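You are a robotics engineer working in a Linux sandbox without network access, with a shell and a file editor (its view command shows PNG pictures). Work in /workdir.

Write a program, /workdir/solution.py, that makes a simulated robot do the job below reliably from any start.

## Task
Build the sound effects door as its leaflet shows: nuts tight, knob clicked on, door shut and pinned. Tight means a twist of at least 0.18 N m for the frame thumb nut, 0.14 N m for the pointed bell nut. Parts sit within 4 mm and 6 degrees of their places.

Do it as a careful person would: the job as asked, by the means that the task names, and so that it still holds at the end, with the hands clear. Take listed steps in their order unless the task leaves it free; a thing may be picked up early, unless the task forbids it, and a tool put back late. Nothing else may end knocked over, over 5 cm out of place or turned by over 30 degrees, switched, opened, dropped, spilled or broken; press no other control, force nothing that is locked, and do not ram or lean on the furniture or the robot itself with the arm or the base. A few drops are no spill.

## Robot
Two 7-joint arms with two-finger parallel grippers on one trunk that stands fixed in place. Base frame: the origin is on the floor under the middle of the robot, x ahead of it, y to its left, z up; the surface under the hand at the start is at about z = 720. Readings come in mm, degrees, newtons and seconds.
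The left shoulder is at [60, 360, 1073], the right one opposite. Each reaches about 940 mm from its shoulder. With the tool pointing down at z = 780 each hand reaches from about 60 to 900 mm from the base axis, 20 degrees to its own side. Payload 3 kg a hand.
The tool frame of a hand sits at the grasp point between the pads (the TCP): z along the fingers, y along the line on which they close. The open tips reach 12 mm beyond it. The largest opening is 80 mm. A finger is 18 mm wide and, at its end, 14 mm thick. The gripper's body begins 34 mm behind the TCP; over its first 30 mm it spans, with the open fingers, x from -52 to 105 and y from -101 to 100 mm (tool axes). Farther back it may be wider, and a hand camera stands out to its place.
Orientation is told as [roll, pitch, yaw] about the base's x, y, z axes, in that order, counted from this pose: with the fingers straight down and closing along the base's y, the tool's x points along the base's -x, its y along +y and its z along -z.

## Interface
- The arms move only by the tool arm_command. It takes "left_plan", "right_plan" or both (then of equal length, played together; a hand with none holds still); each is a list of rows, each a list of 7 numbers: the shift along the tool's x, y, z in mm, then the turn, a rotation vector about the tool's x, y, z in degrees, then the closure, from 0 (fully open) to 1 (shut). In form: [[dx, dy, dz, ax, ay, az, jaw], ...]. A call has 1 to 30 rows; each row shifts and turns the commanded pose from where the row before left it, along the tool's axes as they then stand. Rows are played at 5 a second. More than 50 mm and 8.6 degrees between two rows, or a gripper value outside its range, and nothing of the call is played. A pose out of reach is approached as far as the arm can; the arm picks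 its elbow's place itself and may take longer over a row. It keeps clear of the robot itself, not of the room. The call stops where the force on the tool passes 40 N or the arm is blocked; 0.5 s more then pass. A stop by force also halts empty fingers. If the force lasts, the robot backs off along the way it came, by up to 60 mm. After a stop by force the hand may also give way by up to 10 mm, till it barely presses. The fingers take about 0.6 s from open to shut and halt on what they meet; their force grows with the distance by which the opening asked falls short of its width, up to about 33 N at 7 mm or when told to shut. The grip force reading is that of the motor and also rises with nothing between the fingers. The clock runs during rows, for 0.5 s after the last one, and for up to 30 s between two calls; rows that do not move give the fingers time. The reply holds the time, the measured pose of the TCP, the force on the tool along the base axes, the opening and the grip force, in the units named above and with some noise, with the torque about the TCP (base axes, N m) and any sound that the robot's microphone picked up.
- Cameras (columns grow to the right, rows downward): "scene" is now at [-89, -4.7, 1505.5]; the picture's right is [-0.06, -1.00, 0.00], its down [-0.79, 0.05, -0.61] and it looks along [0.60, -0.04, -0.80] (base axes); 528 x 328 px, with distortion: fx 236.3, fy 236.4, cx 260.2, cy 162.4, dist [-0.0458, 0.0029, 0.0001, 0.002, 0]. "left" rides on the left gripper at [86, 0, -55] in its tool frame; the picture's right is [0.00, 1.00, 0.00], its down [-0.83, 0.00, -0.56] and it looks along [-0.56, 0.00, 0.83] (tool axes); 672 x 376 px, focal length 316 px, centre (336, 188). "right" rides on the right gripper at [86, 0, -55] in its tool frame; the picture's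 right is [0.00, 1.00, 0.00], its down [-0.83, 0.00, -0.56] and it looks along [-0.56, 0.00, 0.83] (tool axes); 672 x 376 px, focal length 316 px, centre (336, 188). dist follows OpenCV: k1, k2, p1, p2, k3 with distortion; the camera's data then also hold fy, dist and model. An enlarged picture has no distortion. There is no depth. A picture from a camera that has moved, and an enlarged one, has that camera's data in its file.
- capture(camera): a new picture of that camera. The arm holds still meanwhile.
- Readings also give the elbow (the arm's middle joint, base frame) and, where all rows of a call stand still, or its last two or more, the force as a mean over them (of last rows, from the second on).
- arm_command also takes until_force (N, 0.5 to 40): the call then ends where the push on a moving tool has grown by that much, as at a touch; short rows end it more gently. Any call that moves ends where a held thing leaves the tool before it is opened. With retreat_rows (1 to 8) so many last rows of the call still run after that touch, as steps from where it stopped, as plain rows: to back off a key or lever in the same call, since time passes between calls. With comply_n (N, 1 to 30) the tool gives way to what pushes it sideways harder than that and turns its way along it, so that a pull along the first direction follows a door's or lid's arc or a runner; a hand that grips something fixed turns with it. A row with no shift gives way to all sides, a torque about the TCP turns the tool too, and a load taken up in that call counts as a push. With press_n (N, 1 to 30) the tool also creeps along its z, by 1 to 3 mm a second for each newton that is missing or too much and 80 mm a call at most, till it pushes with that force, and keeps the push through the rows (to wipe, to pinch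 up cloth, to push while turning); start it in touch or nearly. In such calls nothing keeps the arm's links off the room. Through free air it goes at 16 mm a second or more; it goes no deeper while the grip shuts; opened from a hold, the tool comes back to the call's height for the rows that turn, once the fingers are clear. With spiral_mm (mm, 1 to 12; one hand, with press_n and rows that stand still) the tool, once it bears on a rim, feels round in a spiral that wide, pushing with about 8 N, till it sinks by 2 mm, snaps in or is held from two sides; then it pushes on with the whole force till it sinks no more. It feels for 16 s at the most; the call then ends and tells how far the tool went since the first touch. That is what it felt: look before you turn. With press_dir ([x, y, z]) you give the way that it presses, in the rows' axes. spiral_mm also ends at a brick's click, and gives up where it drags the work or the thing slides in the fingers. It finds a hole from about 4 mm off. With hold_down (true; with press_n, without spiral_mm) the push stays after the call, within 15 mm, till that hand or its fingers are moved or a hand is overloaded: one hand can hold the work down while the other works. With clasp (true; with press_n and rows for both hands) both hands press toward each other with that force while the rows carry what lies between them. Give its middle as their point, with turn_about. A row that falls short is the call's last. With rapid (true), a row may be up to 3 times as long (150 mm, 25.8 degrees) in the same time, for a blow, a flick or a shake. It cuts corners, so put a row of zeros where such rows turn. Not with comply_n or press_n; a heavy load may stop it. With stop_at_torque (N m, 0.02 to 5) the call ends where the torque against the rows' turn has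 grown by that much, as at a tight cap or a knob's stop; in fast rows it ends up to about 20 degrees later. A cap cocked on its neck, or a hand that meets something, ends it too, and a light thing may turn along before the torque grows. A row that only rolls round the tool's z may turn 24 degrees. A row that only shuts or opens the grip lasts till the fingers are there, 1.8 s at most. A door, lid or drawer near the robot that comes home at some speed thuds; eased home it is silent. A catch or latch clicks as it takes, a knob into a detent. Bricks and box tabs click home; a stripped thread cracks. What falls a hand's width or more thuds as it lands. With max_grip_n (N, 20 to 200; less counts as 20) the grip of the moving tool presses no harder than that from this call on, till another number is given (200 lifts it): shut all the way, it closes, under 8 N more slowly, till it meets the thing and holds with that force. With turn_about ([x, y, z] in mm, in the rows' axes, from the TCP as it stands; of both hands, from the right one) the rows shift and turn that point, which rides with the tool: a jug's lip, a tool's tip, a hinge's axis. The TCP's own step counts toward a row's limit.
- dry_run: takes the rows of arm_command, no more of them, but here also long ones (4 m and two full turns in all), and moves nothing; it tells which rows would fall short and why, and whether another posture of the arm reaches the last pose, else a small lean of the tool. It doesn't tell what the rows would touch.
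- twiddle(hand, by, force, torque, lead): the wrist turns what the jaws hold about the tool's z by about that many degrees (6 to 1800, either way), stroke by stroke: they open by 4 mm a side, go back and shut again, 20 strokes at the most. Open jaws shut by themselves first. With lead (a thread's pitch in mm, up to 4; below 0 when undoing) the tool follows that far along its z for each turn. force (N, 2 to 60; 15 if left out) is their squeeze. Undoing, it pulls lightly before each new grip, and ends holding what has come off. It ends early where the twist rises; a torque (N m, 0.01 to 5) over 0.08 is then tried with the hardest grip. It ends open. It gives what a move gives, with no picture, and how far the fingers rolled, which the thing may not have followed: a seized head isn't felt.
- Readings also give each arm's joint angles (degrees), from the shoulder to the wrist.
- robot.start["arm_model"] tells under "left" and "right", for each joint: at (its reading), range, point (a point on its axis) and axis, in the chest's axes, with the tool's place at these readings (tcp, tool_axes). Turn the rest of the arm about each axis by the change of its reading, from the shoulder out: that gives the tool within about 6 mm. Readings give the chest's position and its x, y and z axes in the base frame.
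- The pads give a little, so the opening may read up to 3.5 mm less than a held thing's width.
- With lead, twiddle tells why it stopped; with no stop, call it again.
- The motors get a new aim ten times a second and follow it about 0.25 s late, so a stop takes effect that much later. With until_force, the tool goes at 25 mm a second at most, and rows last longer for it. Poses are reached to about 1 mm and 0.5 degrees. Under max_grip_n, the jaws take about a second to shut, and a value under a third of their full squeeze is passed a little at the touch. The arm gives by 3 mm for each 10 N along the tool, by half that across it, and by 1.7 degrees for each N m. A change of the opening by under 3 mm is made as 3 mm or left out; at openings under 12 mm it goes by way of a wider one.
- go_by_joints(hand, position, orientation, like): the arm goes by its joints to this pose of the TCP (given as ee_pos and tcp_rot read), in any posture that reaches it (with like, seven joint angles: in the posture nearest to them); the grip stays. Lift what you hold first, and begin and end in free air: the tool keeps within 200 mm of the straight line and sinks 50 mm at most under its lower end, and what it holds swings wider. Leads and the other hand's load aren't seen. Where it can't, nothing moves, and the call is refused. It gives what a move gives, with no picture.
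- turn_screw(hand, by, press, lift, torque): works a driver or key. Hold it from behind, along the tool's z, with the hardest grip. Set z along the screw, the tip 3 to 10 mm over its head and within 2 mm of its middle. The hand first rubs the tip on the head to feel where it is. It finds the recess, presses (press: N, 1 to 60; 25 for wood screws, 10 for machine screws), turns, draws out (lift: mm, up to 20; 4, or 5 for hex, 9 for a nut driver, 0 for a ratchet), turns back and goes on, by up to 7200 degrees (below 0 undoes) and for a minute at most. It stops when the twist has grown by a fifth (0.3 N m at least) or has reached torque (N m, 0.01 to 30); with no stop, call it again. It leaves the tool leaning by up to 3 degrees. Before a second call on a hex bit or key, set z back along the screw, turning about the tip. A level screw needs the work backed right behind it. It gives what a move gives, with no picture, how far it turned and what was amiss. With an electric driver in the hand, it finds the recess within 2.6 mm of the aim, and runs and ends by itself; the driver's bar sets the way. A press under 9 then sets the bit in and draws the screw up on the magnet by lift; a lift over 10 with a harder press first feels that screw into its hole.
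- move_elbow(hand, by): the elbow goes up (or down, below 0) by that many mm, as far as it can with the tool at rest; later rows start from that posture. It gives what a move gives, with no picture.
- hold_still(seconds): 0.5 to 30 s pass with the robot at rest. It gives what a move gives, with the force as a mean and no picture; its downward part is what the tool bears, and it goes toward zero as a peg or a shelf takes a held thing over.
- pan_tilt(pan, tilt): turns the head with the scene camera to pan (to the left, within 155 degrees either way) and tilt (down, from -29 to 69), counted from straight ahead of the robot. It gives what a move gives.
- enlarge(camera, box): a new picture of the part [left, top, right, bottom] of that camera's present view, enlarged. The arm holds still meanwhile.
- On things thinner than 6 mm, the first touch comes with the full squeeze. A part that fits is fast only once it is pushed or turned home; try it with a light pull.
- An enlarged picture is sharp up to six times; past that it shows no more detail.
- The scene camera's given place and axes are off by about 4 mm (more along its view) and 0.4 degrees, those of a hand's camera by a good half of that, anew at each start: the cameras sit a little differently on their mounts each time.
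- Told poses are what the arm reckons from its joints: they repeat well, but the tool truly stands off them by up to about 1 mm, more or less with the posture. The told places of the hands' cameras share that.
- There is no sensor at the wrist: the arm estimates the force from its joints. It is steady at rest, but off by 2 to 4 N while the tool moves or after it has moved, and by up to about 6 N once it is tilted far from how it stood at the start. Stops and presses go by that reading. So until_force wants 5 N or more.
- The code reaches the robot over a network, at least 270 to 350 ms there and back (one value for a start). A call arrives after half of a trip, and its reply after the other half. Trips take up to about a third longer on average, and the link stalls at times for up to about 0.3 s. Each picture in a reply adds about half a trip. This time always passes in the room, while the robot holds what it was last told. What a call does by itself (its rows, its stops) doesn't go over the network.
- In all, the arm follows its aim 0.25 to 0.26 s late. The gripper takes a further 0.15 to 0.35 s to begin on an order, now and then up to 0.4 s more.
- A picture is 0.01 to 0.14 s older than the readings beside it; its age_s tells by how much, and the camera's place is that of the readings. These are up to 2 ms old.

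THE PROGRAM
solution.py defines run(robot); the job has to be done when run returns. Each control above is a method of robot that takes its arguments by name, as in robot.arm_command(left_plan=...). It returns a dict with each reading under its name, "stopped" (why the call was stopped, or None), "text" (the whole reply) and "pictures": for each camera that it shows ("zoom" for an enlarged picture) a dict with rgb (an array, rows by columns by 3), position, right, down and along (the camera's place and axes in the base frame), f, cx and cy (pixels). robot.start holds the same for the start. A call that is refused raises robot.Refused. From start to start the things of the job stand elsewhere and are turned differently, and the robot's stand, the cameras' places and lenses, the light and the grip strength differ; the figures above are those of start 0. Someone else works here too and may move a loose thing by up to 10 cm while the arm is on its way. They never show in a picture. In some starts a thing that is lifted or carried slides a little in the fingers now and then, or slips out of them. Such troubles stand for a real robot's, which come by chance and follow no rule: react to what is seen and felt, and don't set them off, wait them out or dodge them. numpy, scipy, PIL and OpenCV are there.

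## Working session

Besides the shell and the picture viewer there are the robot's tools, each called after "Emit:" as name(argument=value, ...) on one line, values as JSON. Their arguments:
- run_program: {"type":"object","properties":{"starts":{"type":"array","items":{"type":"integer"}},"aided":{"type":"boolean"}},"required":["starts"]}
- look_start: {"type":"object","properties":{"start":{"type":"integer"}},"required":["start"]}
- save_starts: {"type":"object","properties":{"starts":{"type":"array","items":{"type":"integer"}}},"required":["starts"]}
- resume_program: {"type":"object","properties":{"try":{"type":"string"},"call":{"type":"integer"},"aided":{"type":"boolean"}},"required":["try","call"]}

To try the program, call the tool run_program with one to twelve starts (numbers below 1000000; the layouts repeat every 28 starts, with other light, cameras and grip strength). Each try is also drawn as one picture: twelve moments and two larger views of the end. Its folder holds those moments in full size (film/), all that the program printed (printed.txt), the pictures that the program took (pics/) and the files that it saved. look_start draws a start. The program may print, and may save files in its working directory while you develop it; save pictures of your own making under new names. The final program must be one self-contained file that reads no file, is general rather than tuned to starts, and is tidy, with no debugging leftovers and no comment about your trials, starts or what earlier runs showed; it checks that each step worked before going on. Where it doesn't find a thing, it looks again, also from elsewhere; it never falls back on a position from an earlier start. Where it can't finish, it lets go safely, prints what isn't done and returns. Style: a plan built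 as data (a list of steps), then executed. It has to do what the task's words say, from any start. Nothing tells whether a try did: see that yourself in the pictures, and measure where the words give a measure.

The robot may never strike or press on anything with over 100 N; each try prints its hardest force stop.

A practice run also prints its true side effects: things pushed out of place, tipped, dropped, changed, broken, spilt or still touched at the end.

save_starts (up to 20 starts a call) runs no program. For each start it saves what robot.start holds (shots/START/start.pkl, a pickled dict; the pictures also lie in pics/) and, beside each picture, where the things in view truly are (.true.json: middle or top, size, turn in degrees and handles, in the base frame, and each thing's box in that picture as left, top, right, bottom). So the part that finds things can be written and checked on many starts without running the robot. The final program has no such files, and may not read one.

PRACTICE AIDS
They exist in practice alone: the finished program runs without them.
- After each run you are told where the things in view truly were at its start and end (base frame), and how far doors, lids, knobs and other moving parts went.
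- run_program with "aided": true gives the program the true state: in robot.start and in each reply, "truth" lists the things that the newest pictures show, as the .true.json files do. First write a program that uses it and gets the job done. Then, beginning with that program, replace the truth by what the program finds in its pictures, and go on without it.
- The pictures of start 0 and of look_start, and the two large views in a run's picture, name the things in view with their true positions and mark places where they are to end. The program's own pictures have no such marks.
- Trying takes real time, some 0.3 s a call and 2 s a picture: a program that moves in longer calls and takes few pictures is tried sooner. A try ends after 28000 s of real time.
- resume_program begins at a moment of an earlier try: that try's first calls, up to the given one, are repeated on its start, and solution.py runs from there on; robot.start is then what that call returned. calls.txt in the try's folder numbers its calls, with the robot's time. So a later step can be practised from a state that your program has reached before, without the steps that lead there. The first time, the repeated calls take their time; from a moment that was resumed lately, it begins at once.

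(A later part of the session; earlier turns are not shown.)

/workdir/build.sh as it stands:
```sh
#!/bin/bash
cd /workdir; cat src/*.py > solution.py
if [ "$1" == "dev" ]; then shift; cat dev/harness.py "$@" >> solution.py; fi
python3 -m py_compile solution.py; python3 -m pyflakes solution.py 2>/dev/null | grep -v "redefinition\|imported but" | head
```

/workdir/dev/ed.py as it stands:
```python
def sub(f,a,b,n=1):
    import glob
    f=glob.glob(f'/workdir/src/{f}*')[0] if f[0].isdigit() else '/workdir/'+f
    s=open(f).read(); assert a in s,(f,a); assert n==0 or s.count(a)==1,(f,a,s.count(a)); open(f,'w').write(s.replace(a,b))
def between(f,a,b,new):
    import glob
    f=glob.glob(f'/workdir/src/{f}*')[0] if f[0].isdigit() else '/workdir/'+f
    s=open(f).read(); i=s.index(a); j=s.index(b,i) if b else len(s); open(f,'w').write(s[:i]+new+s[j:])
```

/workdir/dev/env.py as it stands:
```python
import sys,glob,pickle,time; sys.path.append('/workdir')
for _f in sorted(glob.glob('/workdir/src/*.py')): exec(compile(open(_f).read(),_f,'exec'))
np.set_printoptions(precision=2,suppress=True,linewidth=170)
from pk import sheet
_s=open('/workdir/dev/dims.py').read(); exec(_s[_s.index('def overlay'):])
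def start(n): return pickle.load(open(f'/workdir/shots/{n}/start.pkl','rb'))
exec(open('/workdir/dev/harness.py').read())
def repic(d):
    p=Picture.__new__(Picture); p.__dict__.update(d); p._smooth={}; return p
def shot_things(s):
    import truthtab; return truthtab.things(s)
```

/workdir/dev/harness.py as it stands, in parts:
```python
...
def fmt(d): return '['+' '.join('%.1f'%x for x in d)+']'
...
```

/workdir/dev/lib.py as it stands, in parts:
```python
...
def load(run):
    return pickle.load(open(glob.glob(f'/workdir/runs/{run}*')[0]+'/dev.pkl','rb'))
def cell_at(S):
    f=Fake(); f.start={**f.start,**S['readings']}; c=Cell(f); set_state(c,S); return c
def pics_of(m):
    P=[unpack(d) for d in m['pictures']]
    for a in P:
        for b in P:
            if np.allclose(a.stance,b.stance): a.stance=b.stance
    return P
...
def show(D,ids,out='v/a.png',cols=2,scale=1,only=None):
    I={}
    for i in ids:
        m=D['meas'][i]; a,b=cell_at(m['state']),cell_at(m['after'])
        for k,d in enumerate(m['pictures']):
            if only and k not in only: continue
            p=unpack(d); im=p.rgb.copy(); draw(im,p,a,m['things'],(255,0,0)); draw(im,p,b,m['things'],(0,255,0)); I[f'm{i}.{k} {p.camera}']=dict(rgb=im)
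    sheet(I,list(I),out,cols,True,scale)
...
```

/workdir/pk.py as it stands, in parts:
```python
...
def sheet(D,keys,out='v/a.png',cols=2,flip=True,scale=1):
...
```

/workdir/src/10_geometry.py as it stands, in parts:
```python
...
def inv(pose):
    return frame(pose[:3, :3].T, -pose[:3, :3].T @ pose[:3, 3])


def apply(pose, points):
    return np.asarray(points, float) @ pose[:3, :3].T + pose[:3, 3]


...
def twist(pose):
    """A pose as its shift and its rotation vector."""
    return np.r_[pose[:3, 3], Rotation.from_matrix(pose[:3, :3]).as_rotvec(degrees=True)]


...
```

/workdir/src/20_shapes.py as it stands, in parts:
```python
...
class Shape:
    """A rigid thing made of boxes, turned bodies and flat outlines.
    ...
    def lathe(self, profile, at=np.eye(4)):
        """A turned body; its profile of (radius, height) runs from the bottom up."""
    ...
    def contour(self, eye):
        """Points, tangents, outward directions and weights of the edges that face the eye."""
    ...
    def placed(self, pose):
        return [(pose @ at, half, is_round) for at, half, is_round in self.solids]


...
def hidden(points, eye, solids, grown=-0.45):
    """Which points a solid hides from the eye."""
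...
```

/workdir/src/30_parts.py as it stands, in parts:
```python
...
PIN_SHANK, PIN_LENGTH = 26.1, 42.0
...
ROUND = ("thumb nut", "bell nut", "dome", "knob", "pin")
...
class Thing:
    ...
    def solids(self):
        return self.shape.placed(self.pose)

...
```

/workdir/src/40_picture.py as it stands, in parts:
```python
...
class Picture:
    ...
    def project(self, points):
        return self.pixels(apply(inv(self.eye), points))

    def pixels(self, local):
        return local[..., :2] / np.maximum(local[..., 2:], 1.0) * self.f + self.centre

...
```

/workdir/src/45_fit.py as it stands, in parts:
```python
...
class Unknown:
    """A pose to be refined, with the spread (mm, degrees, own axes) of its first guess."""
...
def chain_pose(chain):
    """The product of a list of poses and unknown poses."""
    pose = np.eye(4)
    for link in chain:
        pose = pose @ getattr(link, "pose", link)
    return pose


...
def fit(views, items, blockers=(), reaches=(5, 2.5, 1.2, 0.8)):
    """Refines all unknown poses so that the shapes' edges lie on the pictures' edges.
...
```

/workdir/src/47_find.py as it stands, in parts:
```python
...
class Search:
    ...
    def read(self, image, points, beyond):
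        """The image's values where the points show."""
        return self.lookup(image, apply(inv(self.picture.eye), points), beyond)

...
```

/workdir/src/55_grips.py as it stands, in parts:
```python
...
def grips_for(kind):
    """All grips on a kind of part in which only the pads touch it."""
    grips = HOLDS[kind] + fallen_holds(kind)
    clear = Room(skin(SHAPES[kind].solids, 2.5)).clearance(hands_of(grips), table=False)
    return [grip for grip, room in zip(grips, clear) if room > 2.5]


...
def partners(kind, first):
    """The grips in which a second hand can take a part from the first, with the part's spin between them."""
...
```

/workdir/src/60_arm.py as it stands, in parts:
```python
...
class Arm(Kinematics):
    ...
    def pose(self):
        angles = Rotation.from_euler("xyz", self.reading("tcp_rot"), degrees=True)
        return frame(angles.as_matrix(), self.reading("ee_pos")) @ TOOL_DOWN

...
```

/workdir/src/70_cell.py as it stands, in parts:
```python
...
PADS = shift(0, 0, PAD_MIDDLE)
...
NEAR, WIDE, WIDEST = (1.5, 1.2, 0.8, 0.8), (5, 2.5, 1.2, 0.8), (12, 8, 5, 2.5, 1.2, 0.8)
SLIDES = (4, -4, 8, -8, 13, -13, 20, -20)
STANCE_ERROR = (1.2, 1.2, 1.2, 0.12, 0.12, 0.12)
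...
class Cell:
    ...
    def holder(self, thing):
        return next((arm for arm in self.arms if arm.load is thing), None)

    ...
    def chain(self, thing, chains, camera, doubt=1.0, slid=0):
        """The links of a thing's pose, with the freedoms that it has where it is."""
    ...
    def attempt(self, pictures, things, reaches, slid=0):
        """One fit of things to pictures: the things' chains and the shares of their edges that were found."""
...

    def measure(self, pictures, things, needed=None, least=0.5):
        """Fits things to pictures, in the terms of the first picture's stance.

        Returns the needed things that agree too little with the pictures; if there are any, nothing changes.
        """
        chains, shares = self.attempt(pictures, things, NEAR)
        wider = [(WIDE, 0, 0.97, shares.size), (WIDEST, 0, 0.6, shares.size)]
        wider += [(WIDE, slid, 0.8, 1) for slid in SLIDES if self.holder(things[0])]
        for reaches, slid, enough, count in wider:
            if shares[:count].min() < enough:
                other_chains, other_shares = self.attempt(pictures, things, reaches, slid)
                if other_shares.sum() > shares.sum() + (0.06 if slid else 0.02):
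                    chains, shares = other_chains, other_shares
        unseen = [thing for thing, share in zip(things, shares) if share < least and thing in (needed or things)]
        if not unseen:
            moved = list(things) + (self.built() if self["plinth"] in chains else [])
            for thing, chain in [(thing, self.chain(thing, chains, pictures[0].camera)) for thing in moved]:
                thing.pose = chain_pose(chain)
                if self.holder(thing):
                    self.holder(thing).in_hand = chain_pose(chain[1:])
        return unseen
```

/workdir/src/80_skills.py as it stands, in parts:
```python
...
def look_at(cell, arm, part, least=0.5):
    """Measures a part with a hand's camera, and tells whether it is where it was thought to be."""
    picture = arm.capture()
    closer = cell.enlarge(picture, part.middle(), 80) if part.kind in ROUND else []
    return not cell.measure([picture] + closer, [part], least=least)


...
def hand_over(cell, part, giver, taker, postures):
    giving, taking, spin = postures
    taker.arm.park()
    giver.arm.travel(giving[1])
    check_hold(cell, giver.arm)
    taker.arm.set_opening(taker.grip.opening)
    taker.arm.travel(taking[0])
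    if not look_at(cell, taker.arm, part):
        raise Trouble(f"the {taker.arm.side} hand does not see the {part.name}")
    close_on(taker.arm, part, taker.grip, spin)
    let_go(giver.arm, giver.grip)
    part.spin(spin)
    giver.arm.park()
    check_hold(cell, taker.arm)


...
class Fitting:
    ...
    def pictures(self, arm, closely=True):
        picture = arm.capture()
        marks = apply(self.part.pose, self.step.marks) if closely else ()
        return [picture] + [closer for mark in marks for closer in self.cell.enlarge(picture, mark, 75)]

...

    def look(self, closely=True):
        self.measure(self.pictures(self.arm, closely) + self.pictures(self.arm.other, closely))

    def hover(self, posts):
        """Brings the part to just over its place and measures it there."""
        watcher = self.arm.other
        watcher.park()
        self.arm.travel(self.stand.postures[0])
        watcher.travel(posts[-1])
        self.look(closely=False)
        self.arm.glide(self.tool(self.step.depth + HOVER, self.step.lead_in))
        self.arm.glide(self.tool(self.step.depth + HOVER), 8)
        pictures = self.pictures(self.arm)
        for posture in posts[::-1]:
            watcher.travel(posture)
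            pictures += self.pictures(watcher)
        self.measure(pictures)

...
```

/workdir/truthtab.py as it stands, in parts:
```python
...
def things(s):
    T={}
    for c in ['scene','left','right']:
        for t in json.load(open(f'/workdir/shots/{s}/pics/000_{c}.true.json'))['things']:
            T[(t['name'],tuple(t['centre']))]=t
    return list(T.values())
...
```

```bash
cd /workdir && grep -l "m36 r2 pin\* 0.87 \[3.0" runs/*/log.txt; cat > dev/sl.py <<'EOF'
exec(open('/workdir/dev/lib.py').read())
def table(D,i,fresh=None):
    m=D['meas'][i]; c=cell_at(m['state']); P=pics_of(m); things=[c[n] for n in m['things']]; arm=c.holder(things[0])
    if fresh is not None: arm.in_hand=fresh; things[0].pose=arm.pose@fresh
    h=arm.in_hand
    for reaches,slid in [(NEAR,0),(WIDE,0),(WIDEST,0)]+[(WIDE,s) for s in SLIDES[:6]]:
        ch,sh=c.attempt(P,things,reaches,slid); u=ch[things[0]][1]
        print('   ',reaches[0],slid,sh.round(2),fmt(twist(chain_pose(ch[things[0]][1:])@inv(h))),'err',fmt(u.error))
if __name__=='__main__':
    D=load(sys.argv[1]); ids=list(map(int,sys.argv[2:]))
    S=D['meas'][ids[0]]['state']; h=[a[3] for a in S['arms'] if a[2]][0]
    for i in ids: print(i); table(D,i,h)
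EOF
python3 dev/sl.py 030_start12 35 36 37; python3 dev/sl.py 029_start25 35 36 37
```

```text
runs/030_start26/log.txt
35
    1.5 0 [0.73 0.95 0.78 0.81 0.86 0.92] [0.2 -0.0 0.0 -0.0 -0.3 0.0] err [0.4 0.1 0.3 0.7 0.5 0.2]
    5 0 [0.75 0.95 0.77 0.81 0.86 0.92] [0.3 -0.0 -0.0 0.0 -0.5 0.0] err [0.4 0.1 0.3 0.7 0.6 0.2]
    12 0 [0.75 0.95 0.77 0.81 0.85 0.9 ] [0.3 -0.0 0.0 0.0 -0.5 0.0] err [0.5 0.1 0.3 0.7 0.6 0.2]
    5 4 [0.76 0.95 0.78 0.81 0.86 0.92] [0.3 -0.0 0.0 0.0 -0.4 0.0] err [0.4 0.1 0.3 0.7 0.6 0.2]
    5 -4 [0.74 0.96 0.77 0.81 0.86 0.92] [0.2 0.0 0.1 -0.0 -0.6 0.0] err [0.4 0.1 0.3 0.7 0.6 0.2]
    5 8 [0.75 0.95 0.77 0.8  0.85 0.92] [0.4 -0.0 -0.1 0.0 -0.2 0.0] err [0.5 0.1 0.3 0.7 0.6 0.2]
    5 -8 [0.73 0.95 0.77 0.81 0.86 0.92] [0.3 -0.0 0.0 -0.0 -0.6 0.1] err [0.4 0.1 0.3 0.7 0.6 0.2]
    5 13 [0.67 0.95 0.77 0.81 0.86 0.92] [-1.0 0.0 0.7 -0.0 14.4 -0.3] err [0.5 0.1 0.2 0.7 0.4 0.3]
    5 -13 [0.82 0.95 0.78 0.81 0.88 0.9 ] [4.2 0.1 -0.9 -0.1 -9.1 0.5] err [0.4 0.1 0.4 0.7 0.9 0.2]
36
    1.5 0 [0.67 0.95 0.88 0.72 0.86 0.89] [-0.2 -0.2 0.2 0.1 0.8 -0.3] err [0.3 0.1 0.2 0.7 0.2 0.2]
    5 0 [0.68 0.96 0.88 0.73 0.86 0.89] [-0.3 -0.2 0.2 0.1 0.8 -0.4] err [0.3 0.1 0.2 0.7 0.2 0.2]
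    12 0 [0.72 0.89 0.87 0.73 0.86 0.89] [-0.3 -0.2 0.2 0.1 0.9 -0.4] err [0.3 0.1 0.2 0.7 0.2 0.2]
    5 4 [0.66 0.95 0.88 0.73 0.86 0.89] [-0.3 -0.2 0.2 0.0 0.8 -0.3] err [0.3 0.1 0.2 0.7 0.2 0.2]
    5 -4 [0.64 0.95 0.88 0.73 0.86 0.89] [-0.4 -0.2 0.2 0.1 0.9 -0.3] err [0.3 0.1 0.2 0.7 0.2 0.2]
    5 8 [0.59 0.95 0.88 0.73 0.86 0.89] [-0.6 -0.1 0.5 0.0 5.9 -0.5] err [0.3 0.1 0.2 0.7 0.2 0.2]
    5 -8 [0.76 0.95 0.88 0.71 0.85 0.89] [1.3 -0.2 -0.0 0.1 -3.9 0.2] err [0.3 0.1 0.2 0.7 0.3 0.2]
    5 13 [0.61 0.96 0.88 0.71 0.86 0.88] [-0.0 -0.1 0.3 -0.0 8.1 -0.7] err [0.3 0.1 0.2 0.7 0.2 0.2]
    5 -13 [0.64 0.95 0.9  0.72 0.85 0.88] [1.6 -0.2 0.5 0.0 -9.9 0.3] err [0.3 0.1 0.3 0.7 0.3 0.2]
37
    1.5 0 [0.72] [0.1 -0.0 -0.1 0.0 0.1 -0.1] err [0.6 0.1 0.4 0.7 0.4 0.2]
    5 0 [0.8] [1.1 -0.0 -0.6 0.0 0.3 -0.1] err [1.3 0.1 0.8 0.7 0.4 0.1]
    12 0 [0.89] [1.9 -0.0 -1.1 0.0 0.2 0.0] err [1.5 0.1 0.9 0.7 0.3 0.1]
    5 4 [0.81] [1.1 -0.0 -0.6 0.0 0.3 -0.1] err [1.3 0.1 0.8 0.7 0.4 0.1]
    5 -4 [0.81] [1.1 -0.0 -0.6 0.0 0.2 -0.0] err [1.3 0.1 0.8 0.7 0.3 0.1]
    5 8 [0.73] [-1.0 0.0 -1.1 -0.0 9.8 -0.6] err [1.4 0.1 0.6 0.7 0.4 0.1]
    5 -8 [0.82] [1.1 -0.0 -0.6 0.0 0.2 -0.0] err [1.3 0.1 0.8 0.7 0.3 0.1]
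    5 13 [0.75] [-0.0 -0.0 -0.1 -0.0 14.9 -0.2] err [1.5 0.1 0.5 0.7 0.3 0.2]
    5 -13 [0.83] [1.1 -0.0 -0.6 0.0 0.1 -0.0] err [1.3 0.1 0.8 0.7 0.3 0.1]
35
    1.5 0 [0.67 0.93 0.73 0.9  0.86 0.88] [-0.5 -0.0 0.6 -0.1 0.4 -0.2] err [0.3 0.1 0.2 0.7 0.6 0.5]
    5 0 [0.63 0.92 0.73 0.91 0.85 0.88] [-0.7 0.0 1.0 -0.2 0.5 -0.4] err [0.3 0.1 0.3 0.7 0.7 0.5]
    12 0 [0.76 0.91 0.73 0.9  0.85 0.88] [-0.1 -0.1 0.8 0.2 -10.0 0.4] err [0.3 0.1 0.3 0.6 0.5 0.3]
    5 4 [0.66 0.92 0.72 0.91 0.86 0.88] [-0.7 0.1 1.0 -0.3 0.3 -0.5] err [0.3 0.1 0.3 0.7 0.7 0.5]
    5 -4 [0.74 0.92 0.72 0.9  0.86 0.88] [-0.1 -0.1 0.7 0.2 -9.8 0.4] err [0.3 0.1 0.3 0.6 0.5 0.3]
    5 8 [0.67 0.91 0.74 0.91 0.86 0.88] [-0.8 0.0 1.3 -0.3 1.2 -0.5] err [0.3 0.1 0.3 0.7 0.7 0.5]
    5 -8 [0.74 0.91 0.75 0.9  0.86 0.88] [-0.1 -0.1 0.8 0.2 -9.9 0.4] err [0.3 0.1 0.3 0.6 0.5 0.3]
    5 13 [0.65 0.91 0.73 0.9  0.85 0.88] [0.9 -0.0 -1.5 -0.1 11.8 -0.2] err [0.9 0.1 0.5 0.7 1.4 0.6]
    5 -13 [0.74 0.91 0.72 0.9  0.85 0.88] [-0.1 -0.1 0.8 0.2 -10.0 0.4] err [0.3 0.1 0.3 0.6 0.5 0.3]
36
    1.5 0 [0.72 0.93 0.77 0.78 0.85 0.91] [-0.3 -0.2 0.3 -0.0 0.1 -0.3] err [0.2 0.1 0.2 0.6 0.3 0.5]
    5 0 [0.73 0.93 0.77 0.79 0.85 0.92] [-0.3 -0.2 0.4 -0.1 -0.0 -0.4] err [0.2 0.1 0.2 0.6 0.3 0.5]
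    12 0 [0.86 0.93 0.78 0.77 0.86 0.92] [3.0 -0.3 -2.4 0.0 1.8 -0.3] err [0.3 0.1 0.2 0.6 0.3 0.4]
    5 4 [0.71 0.93 0.77 0.79 0.85 0.92] [-0.3 -0.2 0.3 -0.1 0.1 -0.4] err [0.2 0.1 0.2 0.6 0.3 0.5]
    5 -4 [0.73 0.94 0.77 0.78 0.85 0.92] [-0.3 -0.2 0.3 -0.1 0.0 -0.4] err [0.2 0.1 0.2 0.6 0.3 0.5]
    5 8 [0.75 0.93 0.77 0.78 0.85 0.92] [1.4 -0.3 -1.0 0.0 2.2 -0.3] err [0.3 0.1 0.2 0.6 0.3 0.4]
    5 -8 [0.73 0.94 0.77 0.79 0.85 0.93] [-0.3 -0.2 0.3 -0.0 0.0 -0.4] err [0.2 0.1 0.2 0.6 0.3 0.5]
    5 13 [0.68 0.93 0.77 0.77 0.85 0.91] [-4.9 0.2 5.6 0.0 11.2 0.2] err [0.2 0.1 0.1 0.7 0.3 0.5]
    5 -13 [0.83 0.93 0.77 0.78 0.85 0.92] [0.8 -0.2 -0.3 -0.1 -4.7 -0.7] err [0.2 0.1 0.2 0.6 0.2 0.3]
37
    1.5 0 [0.73] [0.2 -0.1 0.2 0.2 2.8 0.3] err [0.5 0.1 0.4 0.7 0.5 0.5]
    5 0 [0.95] [1.3 -0.1 -1.0 -0.0 1.1 -0.1] err [1.3 0.1 1.0 0.6 0.4 0.4]
    12 0 [0.99] [2.1 -0.1 -1.6 -0.0 0.0 -0.2] err [1.6 0.1 1.3 0.6 0.3 0.4]
    5 4 [0.95] [1.3 -0.1 -1.0 -0.0 1.1 -0.1] err [1.3 0.1 1.0 0.6 0.4 0.4]
    5 -4 [0.95] [1.3 -0.1 -1.0 -0.0 1.1 -0.1] err [1.3 0.1 1.0 0.6 0.4 0.4]
    5 8 [0.95] [1.3 -0.1 -1.0 -0.0 1.1 -0.1] err [1.3 0.1 1.0 0.6 0.4 0.4]
    5 -8 [0.86] [1.2 -0.0 -0.4 -0.1 -13.0 -0.3] err [1.0 0.1 1.2 0.6 0.3 0.3]
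    5 13 [0.71] [-1.3 -0.1 -0.9 0.1 9.8 0.0] err [1.5 0.1 0.8 0.6 0.4 0.4]
    5 -13 [0.86] [1.2 -0.0 -0.4 -0.1 -13.1 -0.3] err [1.0 0.1 1.2 0.6 0.3 0.3]
```

```bash
cd /workdir && sed -n '/^def pin/,/^$/p' src/30_parts.py && cat > dev/sl2.py <<'EOF'
exec(open('/workdir/dev/lib.py').read())
D=load(sys.argv[1]); i0,i=int(sys.argv[2]),int(sys.argv[3]); S=D['meas'][i0]['state']; h=[a[3] for a in S['arms'] if a[2]][0]
m=D['meas'][i]; c=cell_at(m['state']); P=pics_of(m); things=[c[n] for n in m['things']]; arm=c.holder(things[0]); arm.in_hand=h; things[0].pose=arm.pose@h
import types
I={}
for reaches,slid in eval(sys.argv[4]):
    camera,chains,errors=P[0].camera,{},{id(P[0].stance):np.eye(4)}
    views=[(p,[p.stance,errors.setdefault(id(p.stance),Unknown(np.eye(4),STANCE_ERROR)),p.lens],p.blockers,[]) for p in P]
    items=[(t.shape,c.chain(t,chains,camera,reaches[0]/1.5,slid)) for t in things]
    fit(views,items,[],reaches); pose=chain_pose(items[0][1]); solids=[s for sh,ch in items for s in sh.placed(chain_pose(ch))]
    for k,(p,ch,_,_) in enumerate(views):
        if k not in eval(sys.argv[5]): continue
        eye=chain_pose(ch); pts,_,w=things[0].shape.contour(apply(inv(pose),eye[:3,3])); pts=apply(pose,pts); pts=pts[~hidden(pts,eye[:3,3],solids+p.blockers)]
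        uv=p.pixels(apply(inv(eye),pts)); mid=p.pixels(apply(inv(eye)@pose,things[0].centre)); r=42*p.f/apply(inv(eye)@pose,things[0].centre)[2]; s=200/r
        M=np.array([[s,0,200-s*mid[0]],[0,s,200-s*mid[1]]]); im=cv2.warpAffine(p.rgb,M,(400,400),flags=cv2.INTER_CUBIC)
        for u,v in (uv@M[:,:2].T+M[:,2])[::2]:
            if 0<=u<399 and 0<=v<399: im[int(round(v)),int(round(u))]=(0,255,0)
        I[f'{reaches[0]} {slid} p{k}']=dict(rgb=im)
sheet(I,list(I),'v/a.png',len(eval(sys.argv[5])),True,1)
EOF
python3 dev/sl2.py 029_start25 35 36 "[(NEAR,0),(WIDEST,0)]" "[0,1,3,5]"
```

```text
(no output)
```

View /workdir/v/a.png

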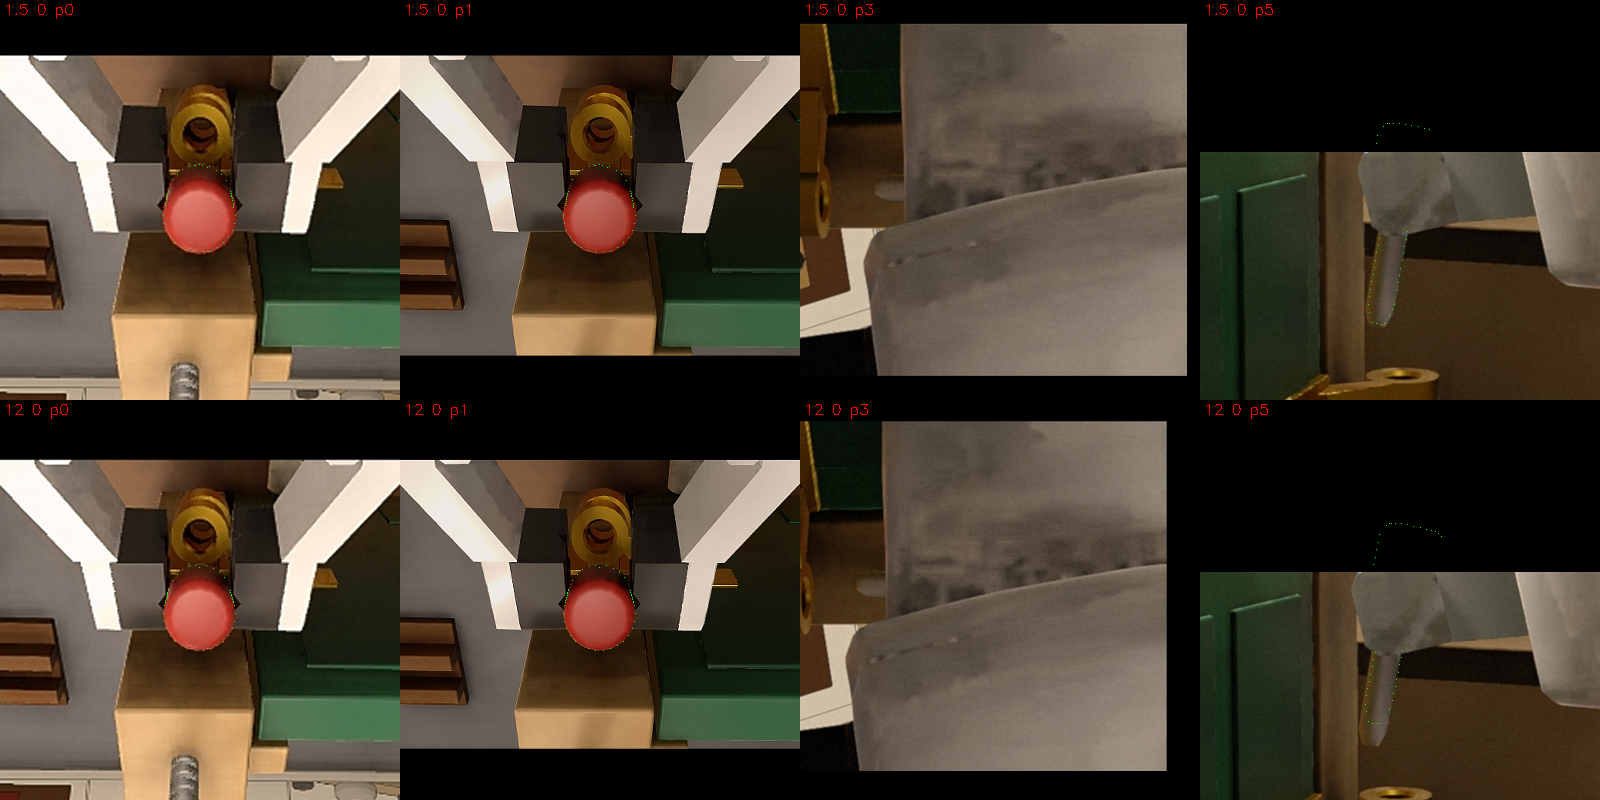

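```bash
cd /workdir && grep -n -i -B1 -A8 '"pin"\|def pin' src/30_parts.py | head -60; cat > dev/sl3.py <<'EOF'
exec(open('/workdir/dev/lib.py').read())
for d in sorted(sum([glob.glob(f'/workdir/runs/{k}*') for k in sys.argv[1:]],[])):
    try: D=pickle.load(open(d+'/dev.pkl','rb'))
    except Exception as e: continue
    M=D['meas']
    def corr(m):
        for a,b in zip(m['state']['arms'],m['after']['arms']):
            if a[2]==m['things'][0]: return twist(inv(PADS)@b[3]@inv(a[3])@PADS)
    for i,m in enumerate(M):
        t=corr(m)
        if t is None or (np.linalg.norm(t[:3])<2.5 and abs(t[4])<4.5): continue
        try:
            c=cell_at(m['state']); ch,sh=c.attempt(pics_of(m),[c[n] for n in m['things']],NEAR)
        except Exception as e: print('err',e); continue
        nx=[corr(q) for q in M[i+1:i+3] if q['things'][0]==m['things'][0]]
        print(d[-11:],i,m['things'][0],m['pictures'][0]['camera'][0],len(m['pictures']),len(m['things']),'%.2f>%.2f'%(sh[0],m['shares'][0]),fmt(t[[0,2,4]]),'next',*[fmt(q[[0,2,4]]) for q in nx if q is not None],flush=True)
EOF
(python3 dev/sl3.py 026 027 028 030 > /tmp/a.txt &  python3 dev/sl3.py 029 > /tmp/b.txt; wait); cat /tmp/a.txt /tmp/b.txt
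```

```text
90-                                                        (8.2, 26.5)]),
91:    "pin": Shape().lathe([(1.4, 0), (2.8, 4), (2.8, PIN_SHANK)]).lathe([(6.7, PIN_SHANK), (6.7, 40.5),
92-                                                                        (5.4, PIN_LENGTH)]),
93-    "door rest": rest_shape(),
94-    "pin block": Shape().box((-18, -18, 0), (18, 18, 30), 1.0).outline((-3.3, -3.3, 30), (3.3, 3.3, 30)),
95-    "leaflet": leaflet_shape(),
96-}
97:ROUND = ("thumb nut", "bell nut", "dome", "knob", "pin")
98-
99-
100-def resting(kind, up):
101-    """A part's pose over the spot of the table on which it rests with this direction up."""
102-    turned, edges = align(up, Z), SHAPES[kind].edges
103-    points = apply(turned, np.vstack([edges[:, :3] + edges[:, 12:13] * edges[:, i:i + 3] for i in (6, 9)]))
104-    low, high = points.min(axis=0), points.max(axis=0)
105-    return shift(-(low[0] + high[0]) / 2, -(low[1] + high[1]) / 2, -low[2]) @ turned
--
120-    "knob": (Z, -Z, X, (0.93, 0, 0.38)),
121:    "pin": (X, -Z),
122-}
123-RESTS = {kind: [resting(kind, up) for up in ups] for kind, ups in STABLE_UPS.items()}
124-LAID_OUT = ({kind: RESTS.get(kind, [np.eye(4)])[0] for kind in SHAPES}
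125-            | {"plinth": shift(0, 0, PLINTH_HEIGHT), "door": shift(0, 0, 8)})
126-
127-
128-class Thing:
129-    """A part of the kit, or something that stands beside it."""
/026_start1 25 hinge post r 1 1 0.51>0.77 [-4.2 2.7 1.4] next [-0.1 0.0 0.0] [1.3 -2.1 -0.5]
/026_start1 35 latch post r 1 1 0.47>0.57 [-2.3 -4.1 -4.1] next
/026_start2 3 hinge post r 1 1 0.51>0.95 [4.3 -0.5 0.3] next [-0.1 -0.4 -0.3] [-0.0 -0.1 -0.0]
/026_start2 6 hinge post l 1 1 0.44>0.90 [3.0 -0.7 0.4] next [1.4 -2.4 -0.9] [0.2 0.6 0.5]
/026_start2 7 hinge post l 1 1 0.61>0.74 [1.4 -2.4 -0.9] next [0.2 0.6 0.5] [0.1 -0.3 -0.2]
/026_start2 17 latch post l 2 3 0.65>0.62 [-0.9 2.8 0.4] next [1.2 -2.1 -0.4]
/026_start2 18 latch post l 5 3 0.65>0.85 [1.2 -2.1 -0.4] next
/026_start2 21 door l 1 1 0.24>0.67 [-1.3 2.8 1.2] next [0.7 -2.2 -1.2] [-0.8 0.9 -0.3]
/026_start2 28 knob l 4 5 0.51>0.60 [-2.6 0.8 -0.9] next [2.9 -1.1 0.7]
/026_start2 30 knob l 2 5 0.69>0.94 [2.9 -1.1 0.7] next [-1.1 1.5 1.9]
/026_start2 41 lintel l 2 7 0.53>0.60 [-3.6 -0.5 0.6] next [0.4 -0.1 -0.1]
/026_start2 45 first nut l 2 1 0.26>0.81 [-1.6 2.9 0.3] next [0.4 -0.4 -0.4] [-0.2 0.2 -0.0]
/026_start2 52 second nut l 2 1 0.64>0.88 [-0.7 1.6 0.1] next [0.9 -0.7 -0.4] [-1.2 0.9 0.2]
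/026_start2 59 dome l 2 1 0.40>0.79 [-1.0 2.0 0.3] next [1.4 -1.2 0.1] [-0.3 0.2 0.1]
/026_start2 64 bell nut l 2 1 0.40>0.93 [-3.0 2.4 1.5] next [0.7 -0.7 0.2] [-2.1 2.0 0.0]
/026_start2 66 bell nut l 4 11 0.57>0.61 [-2.1 2.0 0.0] next
/026_start4 19 door r 1 1 0.22>0.53 [4.1 -6.9 -2.0] next [-4.9 7.2 2.3] [-0.0 0.6 -0.2]
/026_start4 20 door r 2 4 0.47>0.72 [-4.9 7.2 2.3] next [-0.0 0.6 -0.2]
/026_start6 6 hinge post r 1 1 0.48>0.92 [-3.0 -3.4 -3.0] next [-0.5 0.4 0.1] [-0.0 0.0 0.0]
/026_start6 10 hinge post r 2 2 0.64>0.94 [1.1 0.6 4.7] next [-0.0 0.2 -0.1]
/030_start1 15 hinge post l 1 1 0.38>0.77 [-1.1 -4.2 5.9] next [0.4 -0.5 -1.5]
030_start12 10 hinge post l 1 1 0.74>0.78 [-3.2 2.7 0.2] next [-1.0 0.8 0.0] [0.1 0.3 0.1]
030_start12 35 pin r 2 6 0.73>0.81 [3.6 -0.9 -9.0] next [-1.9 0.9 -0.9] [-0.1 0.0 1.7]
030_start17 23 latch post r 1 1 0.53>0.74 [-0.2 1.1 -1.0] next [0.6 0.5 -0.0] [0.8 -0.2 -0.3]
030_start19 1 knob l 2 1 0.76>0.87 [0.8 1.0 -8.9] next [-0.2 -0.4 1.7]
030_start26 19 latch post r 1 1 0.48>0.86 [-1.5 -3.9 0.4] next [-0.6 -1.8 -2.3] [-0.1 0.2 0.5]
030_start26 36 pin r 2 6 0.69>0.87 [2.3 -0.1 -11.5] next [-1.0 -0.3 11.2]
030_start26 37 pin r 3 6 0.51>0.86 [-1.0 -0.3 11.2] next
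029_start14 9 dome l 2 1 0.53>0.71 [-1.6 2.0 -0.5] next [0.5 -0.3 0.3]
029_start14 13 hinge post l 1 1 0.22>0.60 [-3.7 0.1 -0.8] next [-0.2 1.9 1.5] [2.1 -2.2 -0.4]
029_start14 15 hinge post r 1 1 0.57>0.85 [2.1 -2.2 -0.4] next [-0.2 -0.5 -1.3] [0.7 0.9 2.0]
029_start14 21 latch post l 1 1 0.53>0.68 [-4.8 3.4 5.8] next [-0.1 -0.0 -1.2] [3.7 -3.3 -4.4]
029_start14 23 latch post r 1 1 0.39>0.92 [3.7 -3.3 -4.4] next [-0.4 0.9 -2.0] [-0.6 0.8 2.2]
029_start14 34 knob l 2 1 0.42>0.92 [-3.2 4.6 -12.0] next [-2.7 1.1 10.7] [0.1 1.4 -8.5]
029_start14 35 knob l 2 5 0.78>0.78 [-2.7 1.1 10.7] next [0.1 1.4 -8.5]
029_start14 36 knob l 6 5 0.49>0.50 [0.1 1.4 -8.5] next
029_start14 44 lintel l 1 1 0.18>0.63 [-4.5 3.1 -0.7] next [0.6 -0.5 0.6] [0.1 -0.6 -0.1]
029_start14 54 second nut l 2 1 0.40>0.70 [-3.9 3.5 -0.8] next [2.5 -1.7 0.7] [-0.6 0.8 -0.2]
029_start14 55 second nut l 2 9 0.75>0.83 [2.5 -1.7 0.7] next [-0.6 0.8 -0.2]
029_start14 59 dome l 2 1 0.46>0.69 [-1.7 2.4 0.1] next [1.1 -0.9 0.1] [1.9 -1.4 0.1]
029_start14 64 bell nut l 2 1 0.39>0.71 [-3.5 5.4 -0.5] next [3.0 -2.4 -0.5] [-0.1 -0.3 1.3]
029_start14 65 bell nut l 2 11 0.64>0.84 [3.0 -2.4 -0.5] next [-0.1 -0.3 1.3]
029_start22 42 latch post r 2 3 0.62>0.94 [0.5 0.7 4.9] next [-0.4 0.4 -0.1]
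029_start23 42 pin l 2 6 0.88>0.86 [0.3 0.3 4.7] next [-0.2 0.1 -1.8]
029_start24 43 lintel l 2 7 0.64>0.87 [0.3 0.8 5.4] next [0.2 0.4 0.0]
029_start25 35 pin r 2 6 0.67>0.74 [-0.6 0.7 -10.0] next [0.5 -0.5 5.0] [1.4 -1.2 5.9]
029_start25 36 pin r 6 6 0.83>0.78 [0.5 -0.5 5.0] next [1.4 -1.2 5.9]
029_start25 37 pin r 2 1 0.83>0.94 [1.4 -1.2 5.9] next [0.4 -0.2 -0.5]
```

```bash
cd /workdir && grep -n "PIN_" src/30_parts.py | head -3; cat > dev/pin1.py <<'EOF'
exec(open('/workdir/dev/lib.py').read())
out=[]
for d in sorted(glob.glob('/workdir/runs/029*')+glob.glob('/workdir/runs/030*')):
    if d.endswith('029_start14'): continue
    try: D=pickle.load(open(d+'/dev.pkl','rb'))
    except Exception as e: continue
    out+=[(d[-11:],i,m) for i,m in enumerate(D['meas']) if m['things'][0]=='pin']
pickle.dump(out,open('dev/pin.pkl','wb')); print(len(out))
I={}
for run,i,m in out:
    if len(m['things'])==1 and len(m['pictures'])==2:
        c=cell_at(m['after']); p=pics_of(m)[1]; t=c['pin']
        if not c.holder(t) or len(I)>=8 or any(k.startswith(run) for k in I): continue
        eye=p.eye; pose=t.pose; pts,_,w=t.shape.contour(apply(inv(pose),eye[:3,3])); pts=apply(pose,pts); pts=pts[~hidden(pts,eye[:3,3],t.solids()+p.blockers)]
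        uv=p.project(pts); mid=p.project(apply(pose,(0,0,30))); r=18*p.f/apply(inv(eye)@pose,t.centre)[2]; s=200/r
        M=np.array([[s,0,200-s*mid[0]],[0,s,200-s*mid[1]]]); im=cv2.warpAffine(p.rgb,M,(400,400),flags=cv2.INTER_CUBIC)
        for u,v in (uv@M[:,:2].T+M[:,2]):
            if 0<=u<398 and 0<=v<398: im[int(round(v)):int(round(v))+2,int(round(u)):int(round(u))+2]=(0,255,0)
        I[f'{run} {i}']=dict(rgb=im)
sheet(I,list(I),'v/a.png',4,True,1)
EOF
python3 dev/pin1.py
```

```text
14:PIN_SHANK, PIN_LENGTH = 26.1, 42.0
91:    "pin": Shape().lathe([(1.4, 0), (2.8, 4), (2.8, PIN_SHANK)]).lathe([(6.7, PIN_SHANK), (6.7, 40.5),
92:                                                                        (5.4, PIN_LENGTH)]),
88
```

View /workdir/v/a.png

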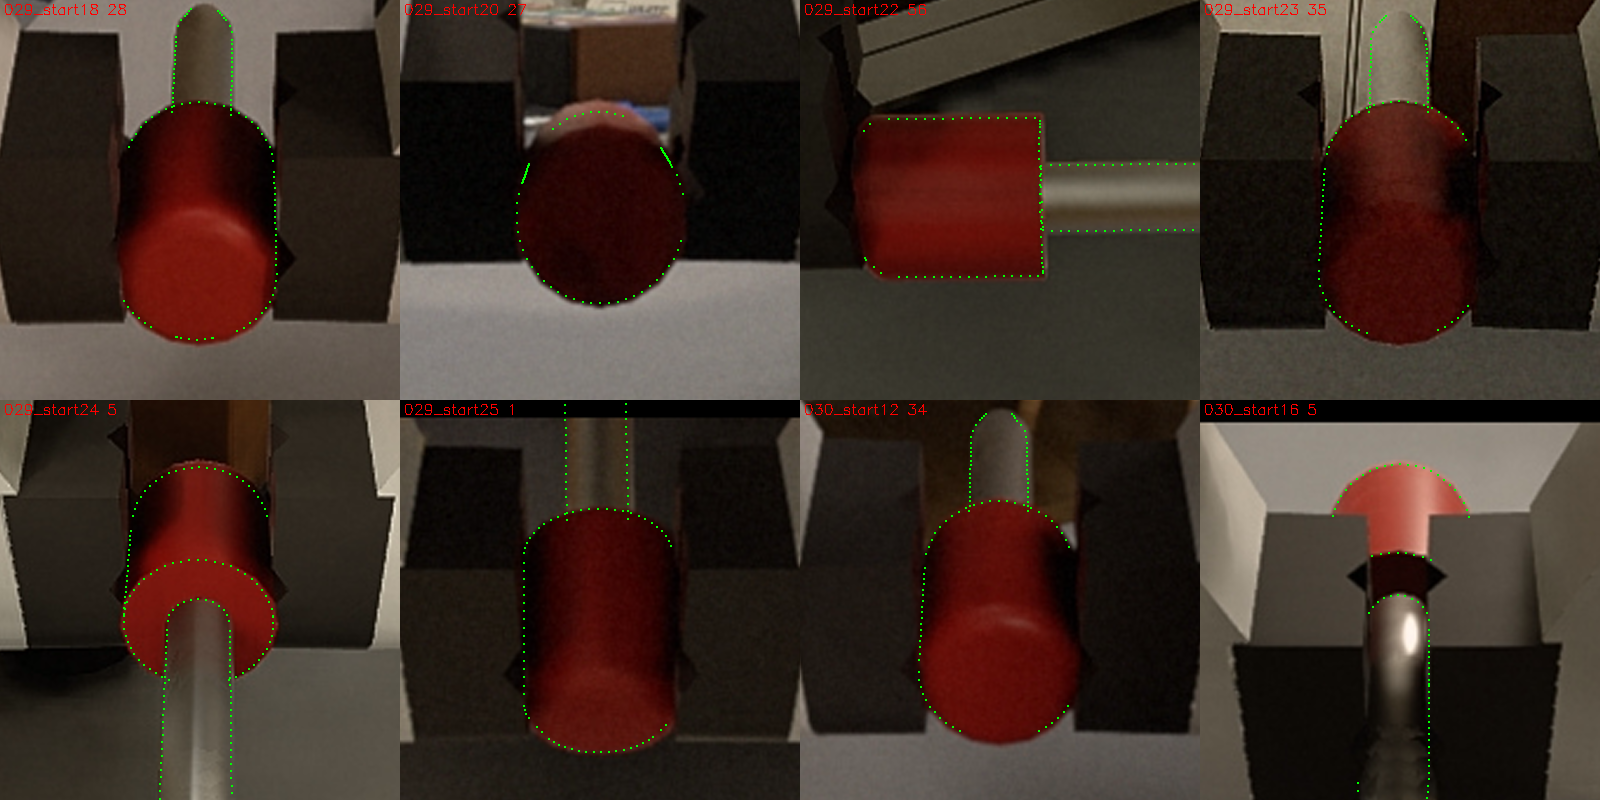

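```bash
cd /workdir && cat > dev/pin2.py <<'EOF'
exec(open('/workdir/dev/lib.py').read())
out=pickle.load(open('dev/pin.pkl','rb'))
cases=[(cell_at(m['after']),pics_of(m)) for run,i,m in out if len(m['things'])==1 and len(m['pictures'])==2 and m['shares'][0]>.7][::2]
print(len(cases))
def score(r,rs,zs,zt,ch,rt,L):
    sh=Shape().lathe([(rt,0),(rs,L),(rs,zs)]).lathe([(r,zs),(r,zt-ch),(r-ch,zt)]); res=[]; dep=[]
    for c,P in cases:
        t=c['pin']; t.shape=sh; chains,s=c.attempt(P,[t],NEAR); res.append(s[0])
    return np.mean(res)
for v in eval(sys.argv[1]): print(v,'%.3f'%score(*v),flush=True)
EOF
(python3 dev/pin2.py "[(6.7,2.8,26.1,42,1.4,1.4,4),(6.85,2.8,26.1,42,1.4,1.4,4),(7,2.8,26.1,42,1.4,1.4,4),(7.15,2.8,26.1,42,1.4,1.4,4),(7,2.8,26,42,1,1.4,4),(7,2.8,26,42,.6,1.4,4)]" > /tmp/a.txt & python3 dev/pin2.py "[(7,3,26,42,1,1.4,4),(7,2.9,26,42,1,1.4,4),(7,2.9,26,42.4,1,1.4,4),(7,2.9,25.7,42,1,1.4,4),(7,2.9,26,42,1,1,4),(7,2.9,26,42,1,1.4,3)]" >/tmp/b.txt; wait); cat /tmp/a.txt /tmp/b.txt
```

```text
29
(6.7, 2.8, 26.1, 42, 1.4, 1.4, 4) 0.896
(6.85, 2.8, 26.1, 42, 1.4, 1.4, 4) 0.911
(7, 2.8, 26.1, 42, 1.4, 1.4, 4) 0.891
(7.15, 2.8, 26.1, 42, 1.4, 1.4, 4) 0.839
(7, 2.8, 26, 42, 1, 1.4, 4) 0.843
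(7, 2.8, 26, 42, 0.6, 1.4, 4) 0.816
29
(7, 3, 26, 42, 1, 1.4, 4) 0.857
(7, 2.9, 26, 42, 1, 1.4, 4) 0.861
(7, 2.9, 26, 42.4, 1, 1.4, 4) 0.822
(7, 2.9, 25.7, 42, 1, 1.4, 4) 0.820
(7, 2.9, 26, 42, 1, 1, 4) 0.854
(7, 2.9, 26, 42, 1, 1.4, 3) 0.858
```

```bash
cd /workdir && sed -i 's/c.attempt(P,\[t\],NEAR)/c.attempt(P,[t],(2.5,1.5,1.2,0.8))/' dev/pin2.py && (python3 dev/pin2.py "[(6.7,2.8,26.1,42,1.4,1.4,4),(6.85,2.9,26.1,42,1.4,1.4,4),(6.85,2.9,26.1,42,1.8,1.4,4),(6.95,2.9,26.1,42,1.8,1.4,4),(6.95,2.9,26.1,42.3,1.8,1.4,4),(6.95,2.9,26.1,42.3,2.2,1.4,4)]" > /tmp/a.txt & python3 dev/pin2.py "[(6.85,2.9,26.1,42.3,1.8,1.4,4),(6.85,2.9,26.3,42,1.4,1.4,4),(6.85,2.9,25.9,42,1.4,1.4,4),(6.85,2.9,26.1,42,1.1,1.4,4),(6.85,3,26.1,42,1.4,1.4,4),(6.85,2.9,26.1,42.3,1.4,1.4,4)]" >/tmp/b.txt; wait); cat /tmp/a.txt /tmp/b.txt
```

```text
29
(6.7, 2.8, 26.1, 42, 1.4, 1.4, 4) 0.895
(6.85, 2.9, 26.1, 42, 1.4, 1.4, 4) 0.929
(6.85, 2.9, 26.1, 42, 1.8, 1.4, 4) 0.918
(6.95, 2.9, 26.1, 42, 1.8, 1.4, 4) 0.911
(6.95, 2.9, 26.1, 42.3, 1.8, 1.4, 4) 0.917
(6.95, 2.9, 26.1, 42.3, 2.2, 1.4, 4) 0.914
29
(6.85, 2.9, 26.1, 42.3, 1.8, 1.4, 4) 0.926
(6.85, 2.9, 26.3, 42, 1.4, 1.4, 4) 0.927
(6.85, 2.9, 25.9, 42, 1.4, 1.4, 4) 0.925
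(6.85, 2.9, 26.1, 42, 1.1, 1.4, 4) 0.929
(6.85, 3, 26.1, 42, 1.4, 1.4, 4) 0.933
(6.85, 2.9, 26.1, 42.3, 1.4, 1.4, 4) 0.926
```

```bash
cd /workdir && cat > /tmp/e.py <<'EOF'
exec(open('/workdir/dev/ed.py').read())
sub('30','''Shape().lathe([(1.4, 0), (2.8, 4), (2.8, PIN_SHANK)]).lathe([(6.7, PIN_SHANK), (6.7, 40.5),
                                                                        (5.4, PIN_LENGTH)]),''','''Shape().lathe([(1.4, 0), (2.95, 4), (2.95, PIN_SHANK)]).lathe([(6.87, PIN_SHANK), (6.87, 40.7),
                                                                          (5.6, PIN_LENGTH)]),''')
sub('55','13.5','13.7',0); sub('55','Y, 5.6,','Y, 5.9,')
between('70','    def measure(self','        unseen = ','''    def merit(self, chains, shares):
        """How well a fit explains its pictures; a slide in a hand has to earn its keep."""
        slides = [np.abs(twist(inv(PADS) @ chain[1].pose)).sum() for thing, chain in chains.items() if self.holder(thing)]
        return shares.sum() - min(0.02 * sum(slides), 0.2)

    def measure(self, pictures, things, needed=None, least=0.5):
        """Fits things to pictures, in the terms of the first picture's stance.

        Returns the needed things that agree too little with the pictures; if there are any, nothing changes.
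        """
        chains, shares = self.attempt(pictures, things, NEAR)
        wider = [(WIDE, 0, 0.97, shares.size), (WIDEST, 0, 0.6, shares.size)]
        wider += [(WIDE, slid, 0.8, 1) for slid in SLIDES if self.holder(things[0])]
        for reaches, slid, enough, count in wider:
            if shares[:count].min() < enough:
                other = self.attempt(pictures, things, reaches, slid)
                if self.merit(*other) > self.merit(chains, shares) + 0.02:
                    chains, shares = other
''')
sub('80','''    if not look_at(cell, taker.arm, part):
''','''    if not look_at(cell, taker.arm, part):
        taker.grip.cost += 1
''')
sub('80','''    def look(self, closely=True):
        self.measure(self.pictures(self.arm, closely) + self.pictures(self.arm.other, closely))

''','')
sub('80','''        self.look(closely=False)
''','''        self.measure([picture for arm in (self.arm, watcher) for picture in self.pictures(arm, self.part.kind in ROUND)])
''')
EOF
python3 - <<'EOF'
exec(open('/workdir/dev/lib.py').read())
print(len(grips_for('pin')),sum(len(partners('pin',g)) for g in grips_for('pin')))
EOF
python3 /tmp/e.py; grep -n "\.look(" src/*; ./build.sh dev; python3 - <<'EOF'
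exec(open('/workdir/dev/lib.py').read())
print(len(grips_for('pin')),sum(len(partners('pin',g)) for g in grips_for('pin')))
EOF
grep -A8 "== fit latch" runs/030_start15/log.txt | cut -c1-200; cat dev/env.py
```

```text
42 222
42 238
== fit latch post call 85 t=237 cpu=112 mem=418
  fetch latch post l90@-17>r45@153 1.5
  [88] m5 l1 latch post 0.95 [-1.2 -0.2 -2.8 -0.0 0.1 0.0] 
  [93] m6 l1 latch post* 0.96 
  [95] m7 l1 latch post* 1.00 [-0.1 0.0 0.0 0.0 2.1 -0.3] 
  [98] m8 r1 latch post* 0.47 UNSEEN
[98] Trouble with the step 'stand the latch post in its socket': the right hand does not see the latch post.
== recover 98 call 98 t=270 cpu=114 mem=418
  [100] m9 l1 latch post* 1.00 
import sys,glob,pickle,time; sys.path.append('/workdir')
for _f in sorted(glob.glob('/workdir/src/*.py')): exec(compile(open(_f).read(),_f,'exec'))
np.set_printoptions(precision=2,suppress=True,linewidth=170)
from pk import sheet
_s=open('/workdir/dev/dims.py').read(); exec(_s[_s.index('def overlay'):])
def start(n): return pickle.load(open(f'/workdir/shots/{n}/start.pkl','rb'))
exec(open('/workdir/dev/harness.py').read())
def repic(d):
    p=Picture.__new__(Picture); p.__dict__.update(d); p._smooth={}; return p
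def shot_things(s):
    import truthtab; return truthtab.things(s)
```

```bash
cd /workdir && python3 dev/sl.py 030_start15 8; python3 - <<'EOF'
exec(open('/workdir/dev/lib.py').read())
D=load('030_start15'); show(D,[7,8],cols=2)
EOF
```

```text
8
    1.5 0 [0.36] [0.1 1.5 1.9 0.6 -0.2 0.1] err [1.4 0.7 0.6 0.5 0.2 0.2]
    5 0 [0.36] [-1.8 -0.2 1.8 -0.3 0.2 -0.8] err [1.7 0.7 0.6 0.4 0.2 0.2]
    12 0 [0.45] [4.8 0.9 6.9 -0.1 -1.9 -0.6] err [2.1 0.8 0.8 0.4 0.2 0.2]
    5 4 [0.42] [-2.8 -1.2 -1.1 -0.7 3.9 -1.0] err [1.6 0.6 0.5 0.5 0.1 0.2]
    5 -4 [0.48] [-4.2 1.3 0.8 0.1 -3.3 -0.1] err [1.5 0.9 0.7 0.4 0.1 0.3]
    5 8 [0.34] [-1.6 -0.9 3.2 -0.4 6.4 -0.3] err [1.8 0.7 0.5 0.5 0.2 0.2]
    5 -8 [0.37] [2.2 2.5 2.6 -0.1 -8.5 1.5] err [1.3 0.5 0.7 0.6 0.2 0.2]
    5 13 [0.19] [-0.0 0.0 0.4 0.4 13.1 0.2] err [1.7 0.8 0.7 0.6 0.2 0.3]
    5 -13 [0.31] [3.9 -1.8 4.9 0.2 -15.0 0.1] err [1.3 0.3 0.8 0.6 0.2 0.1]
```

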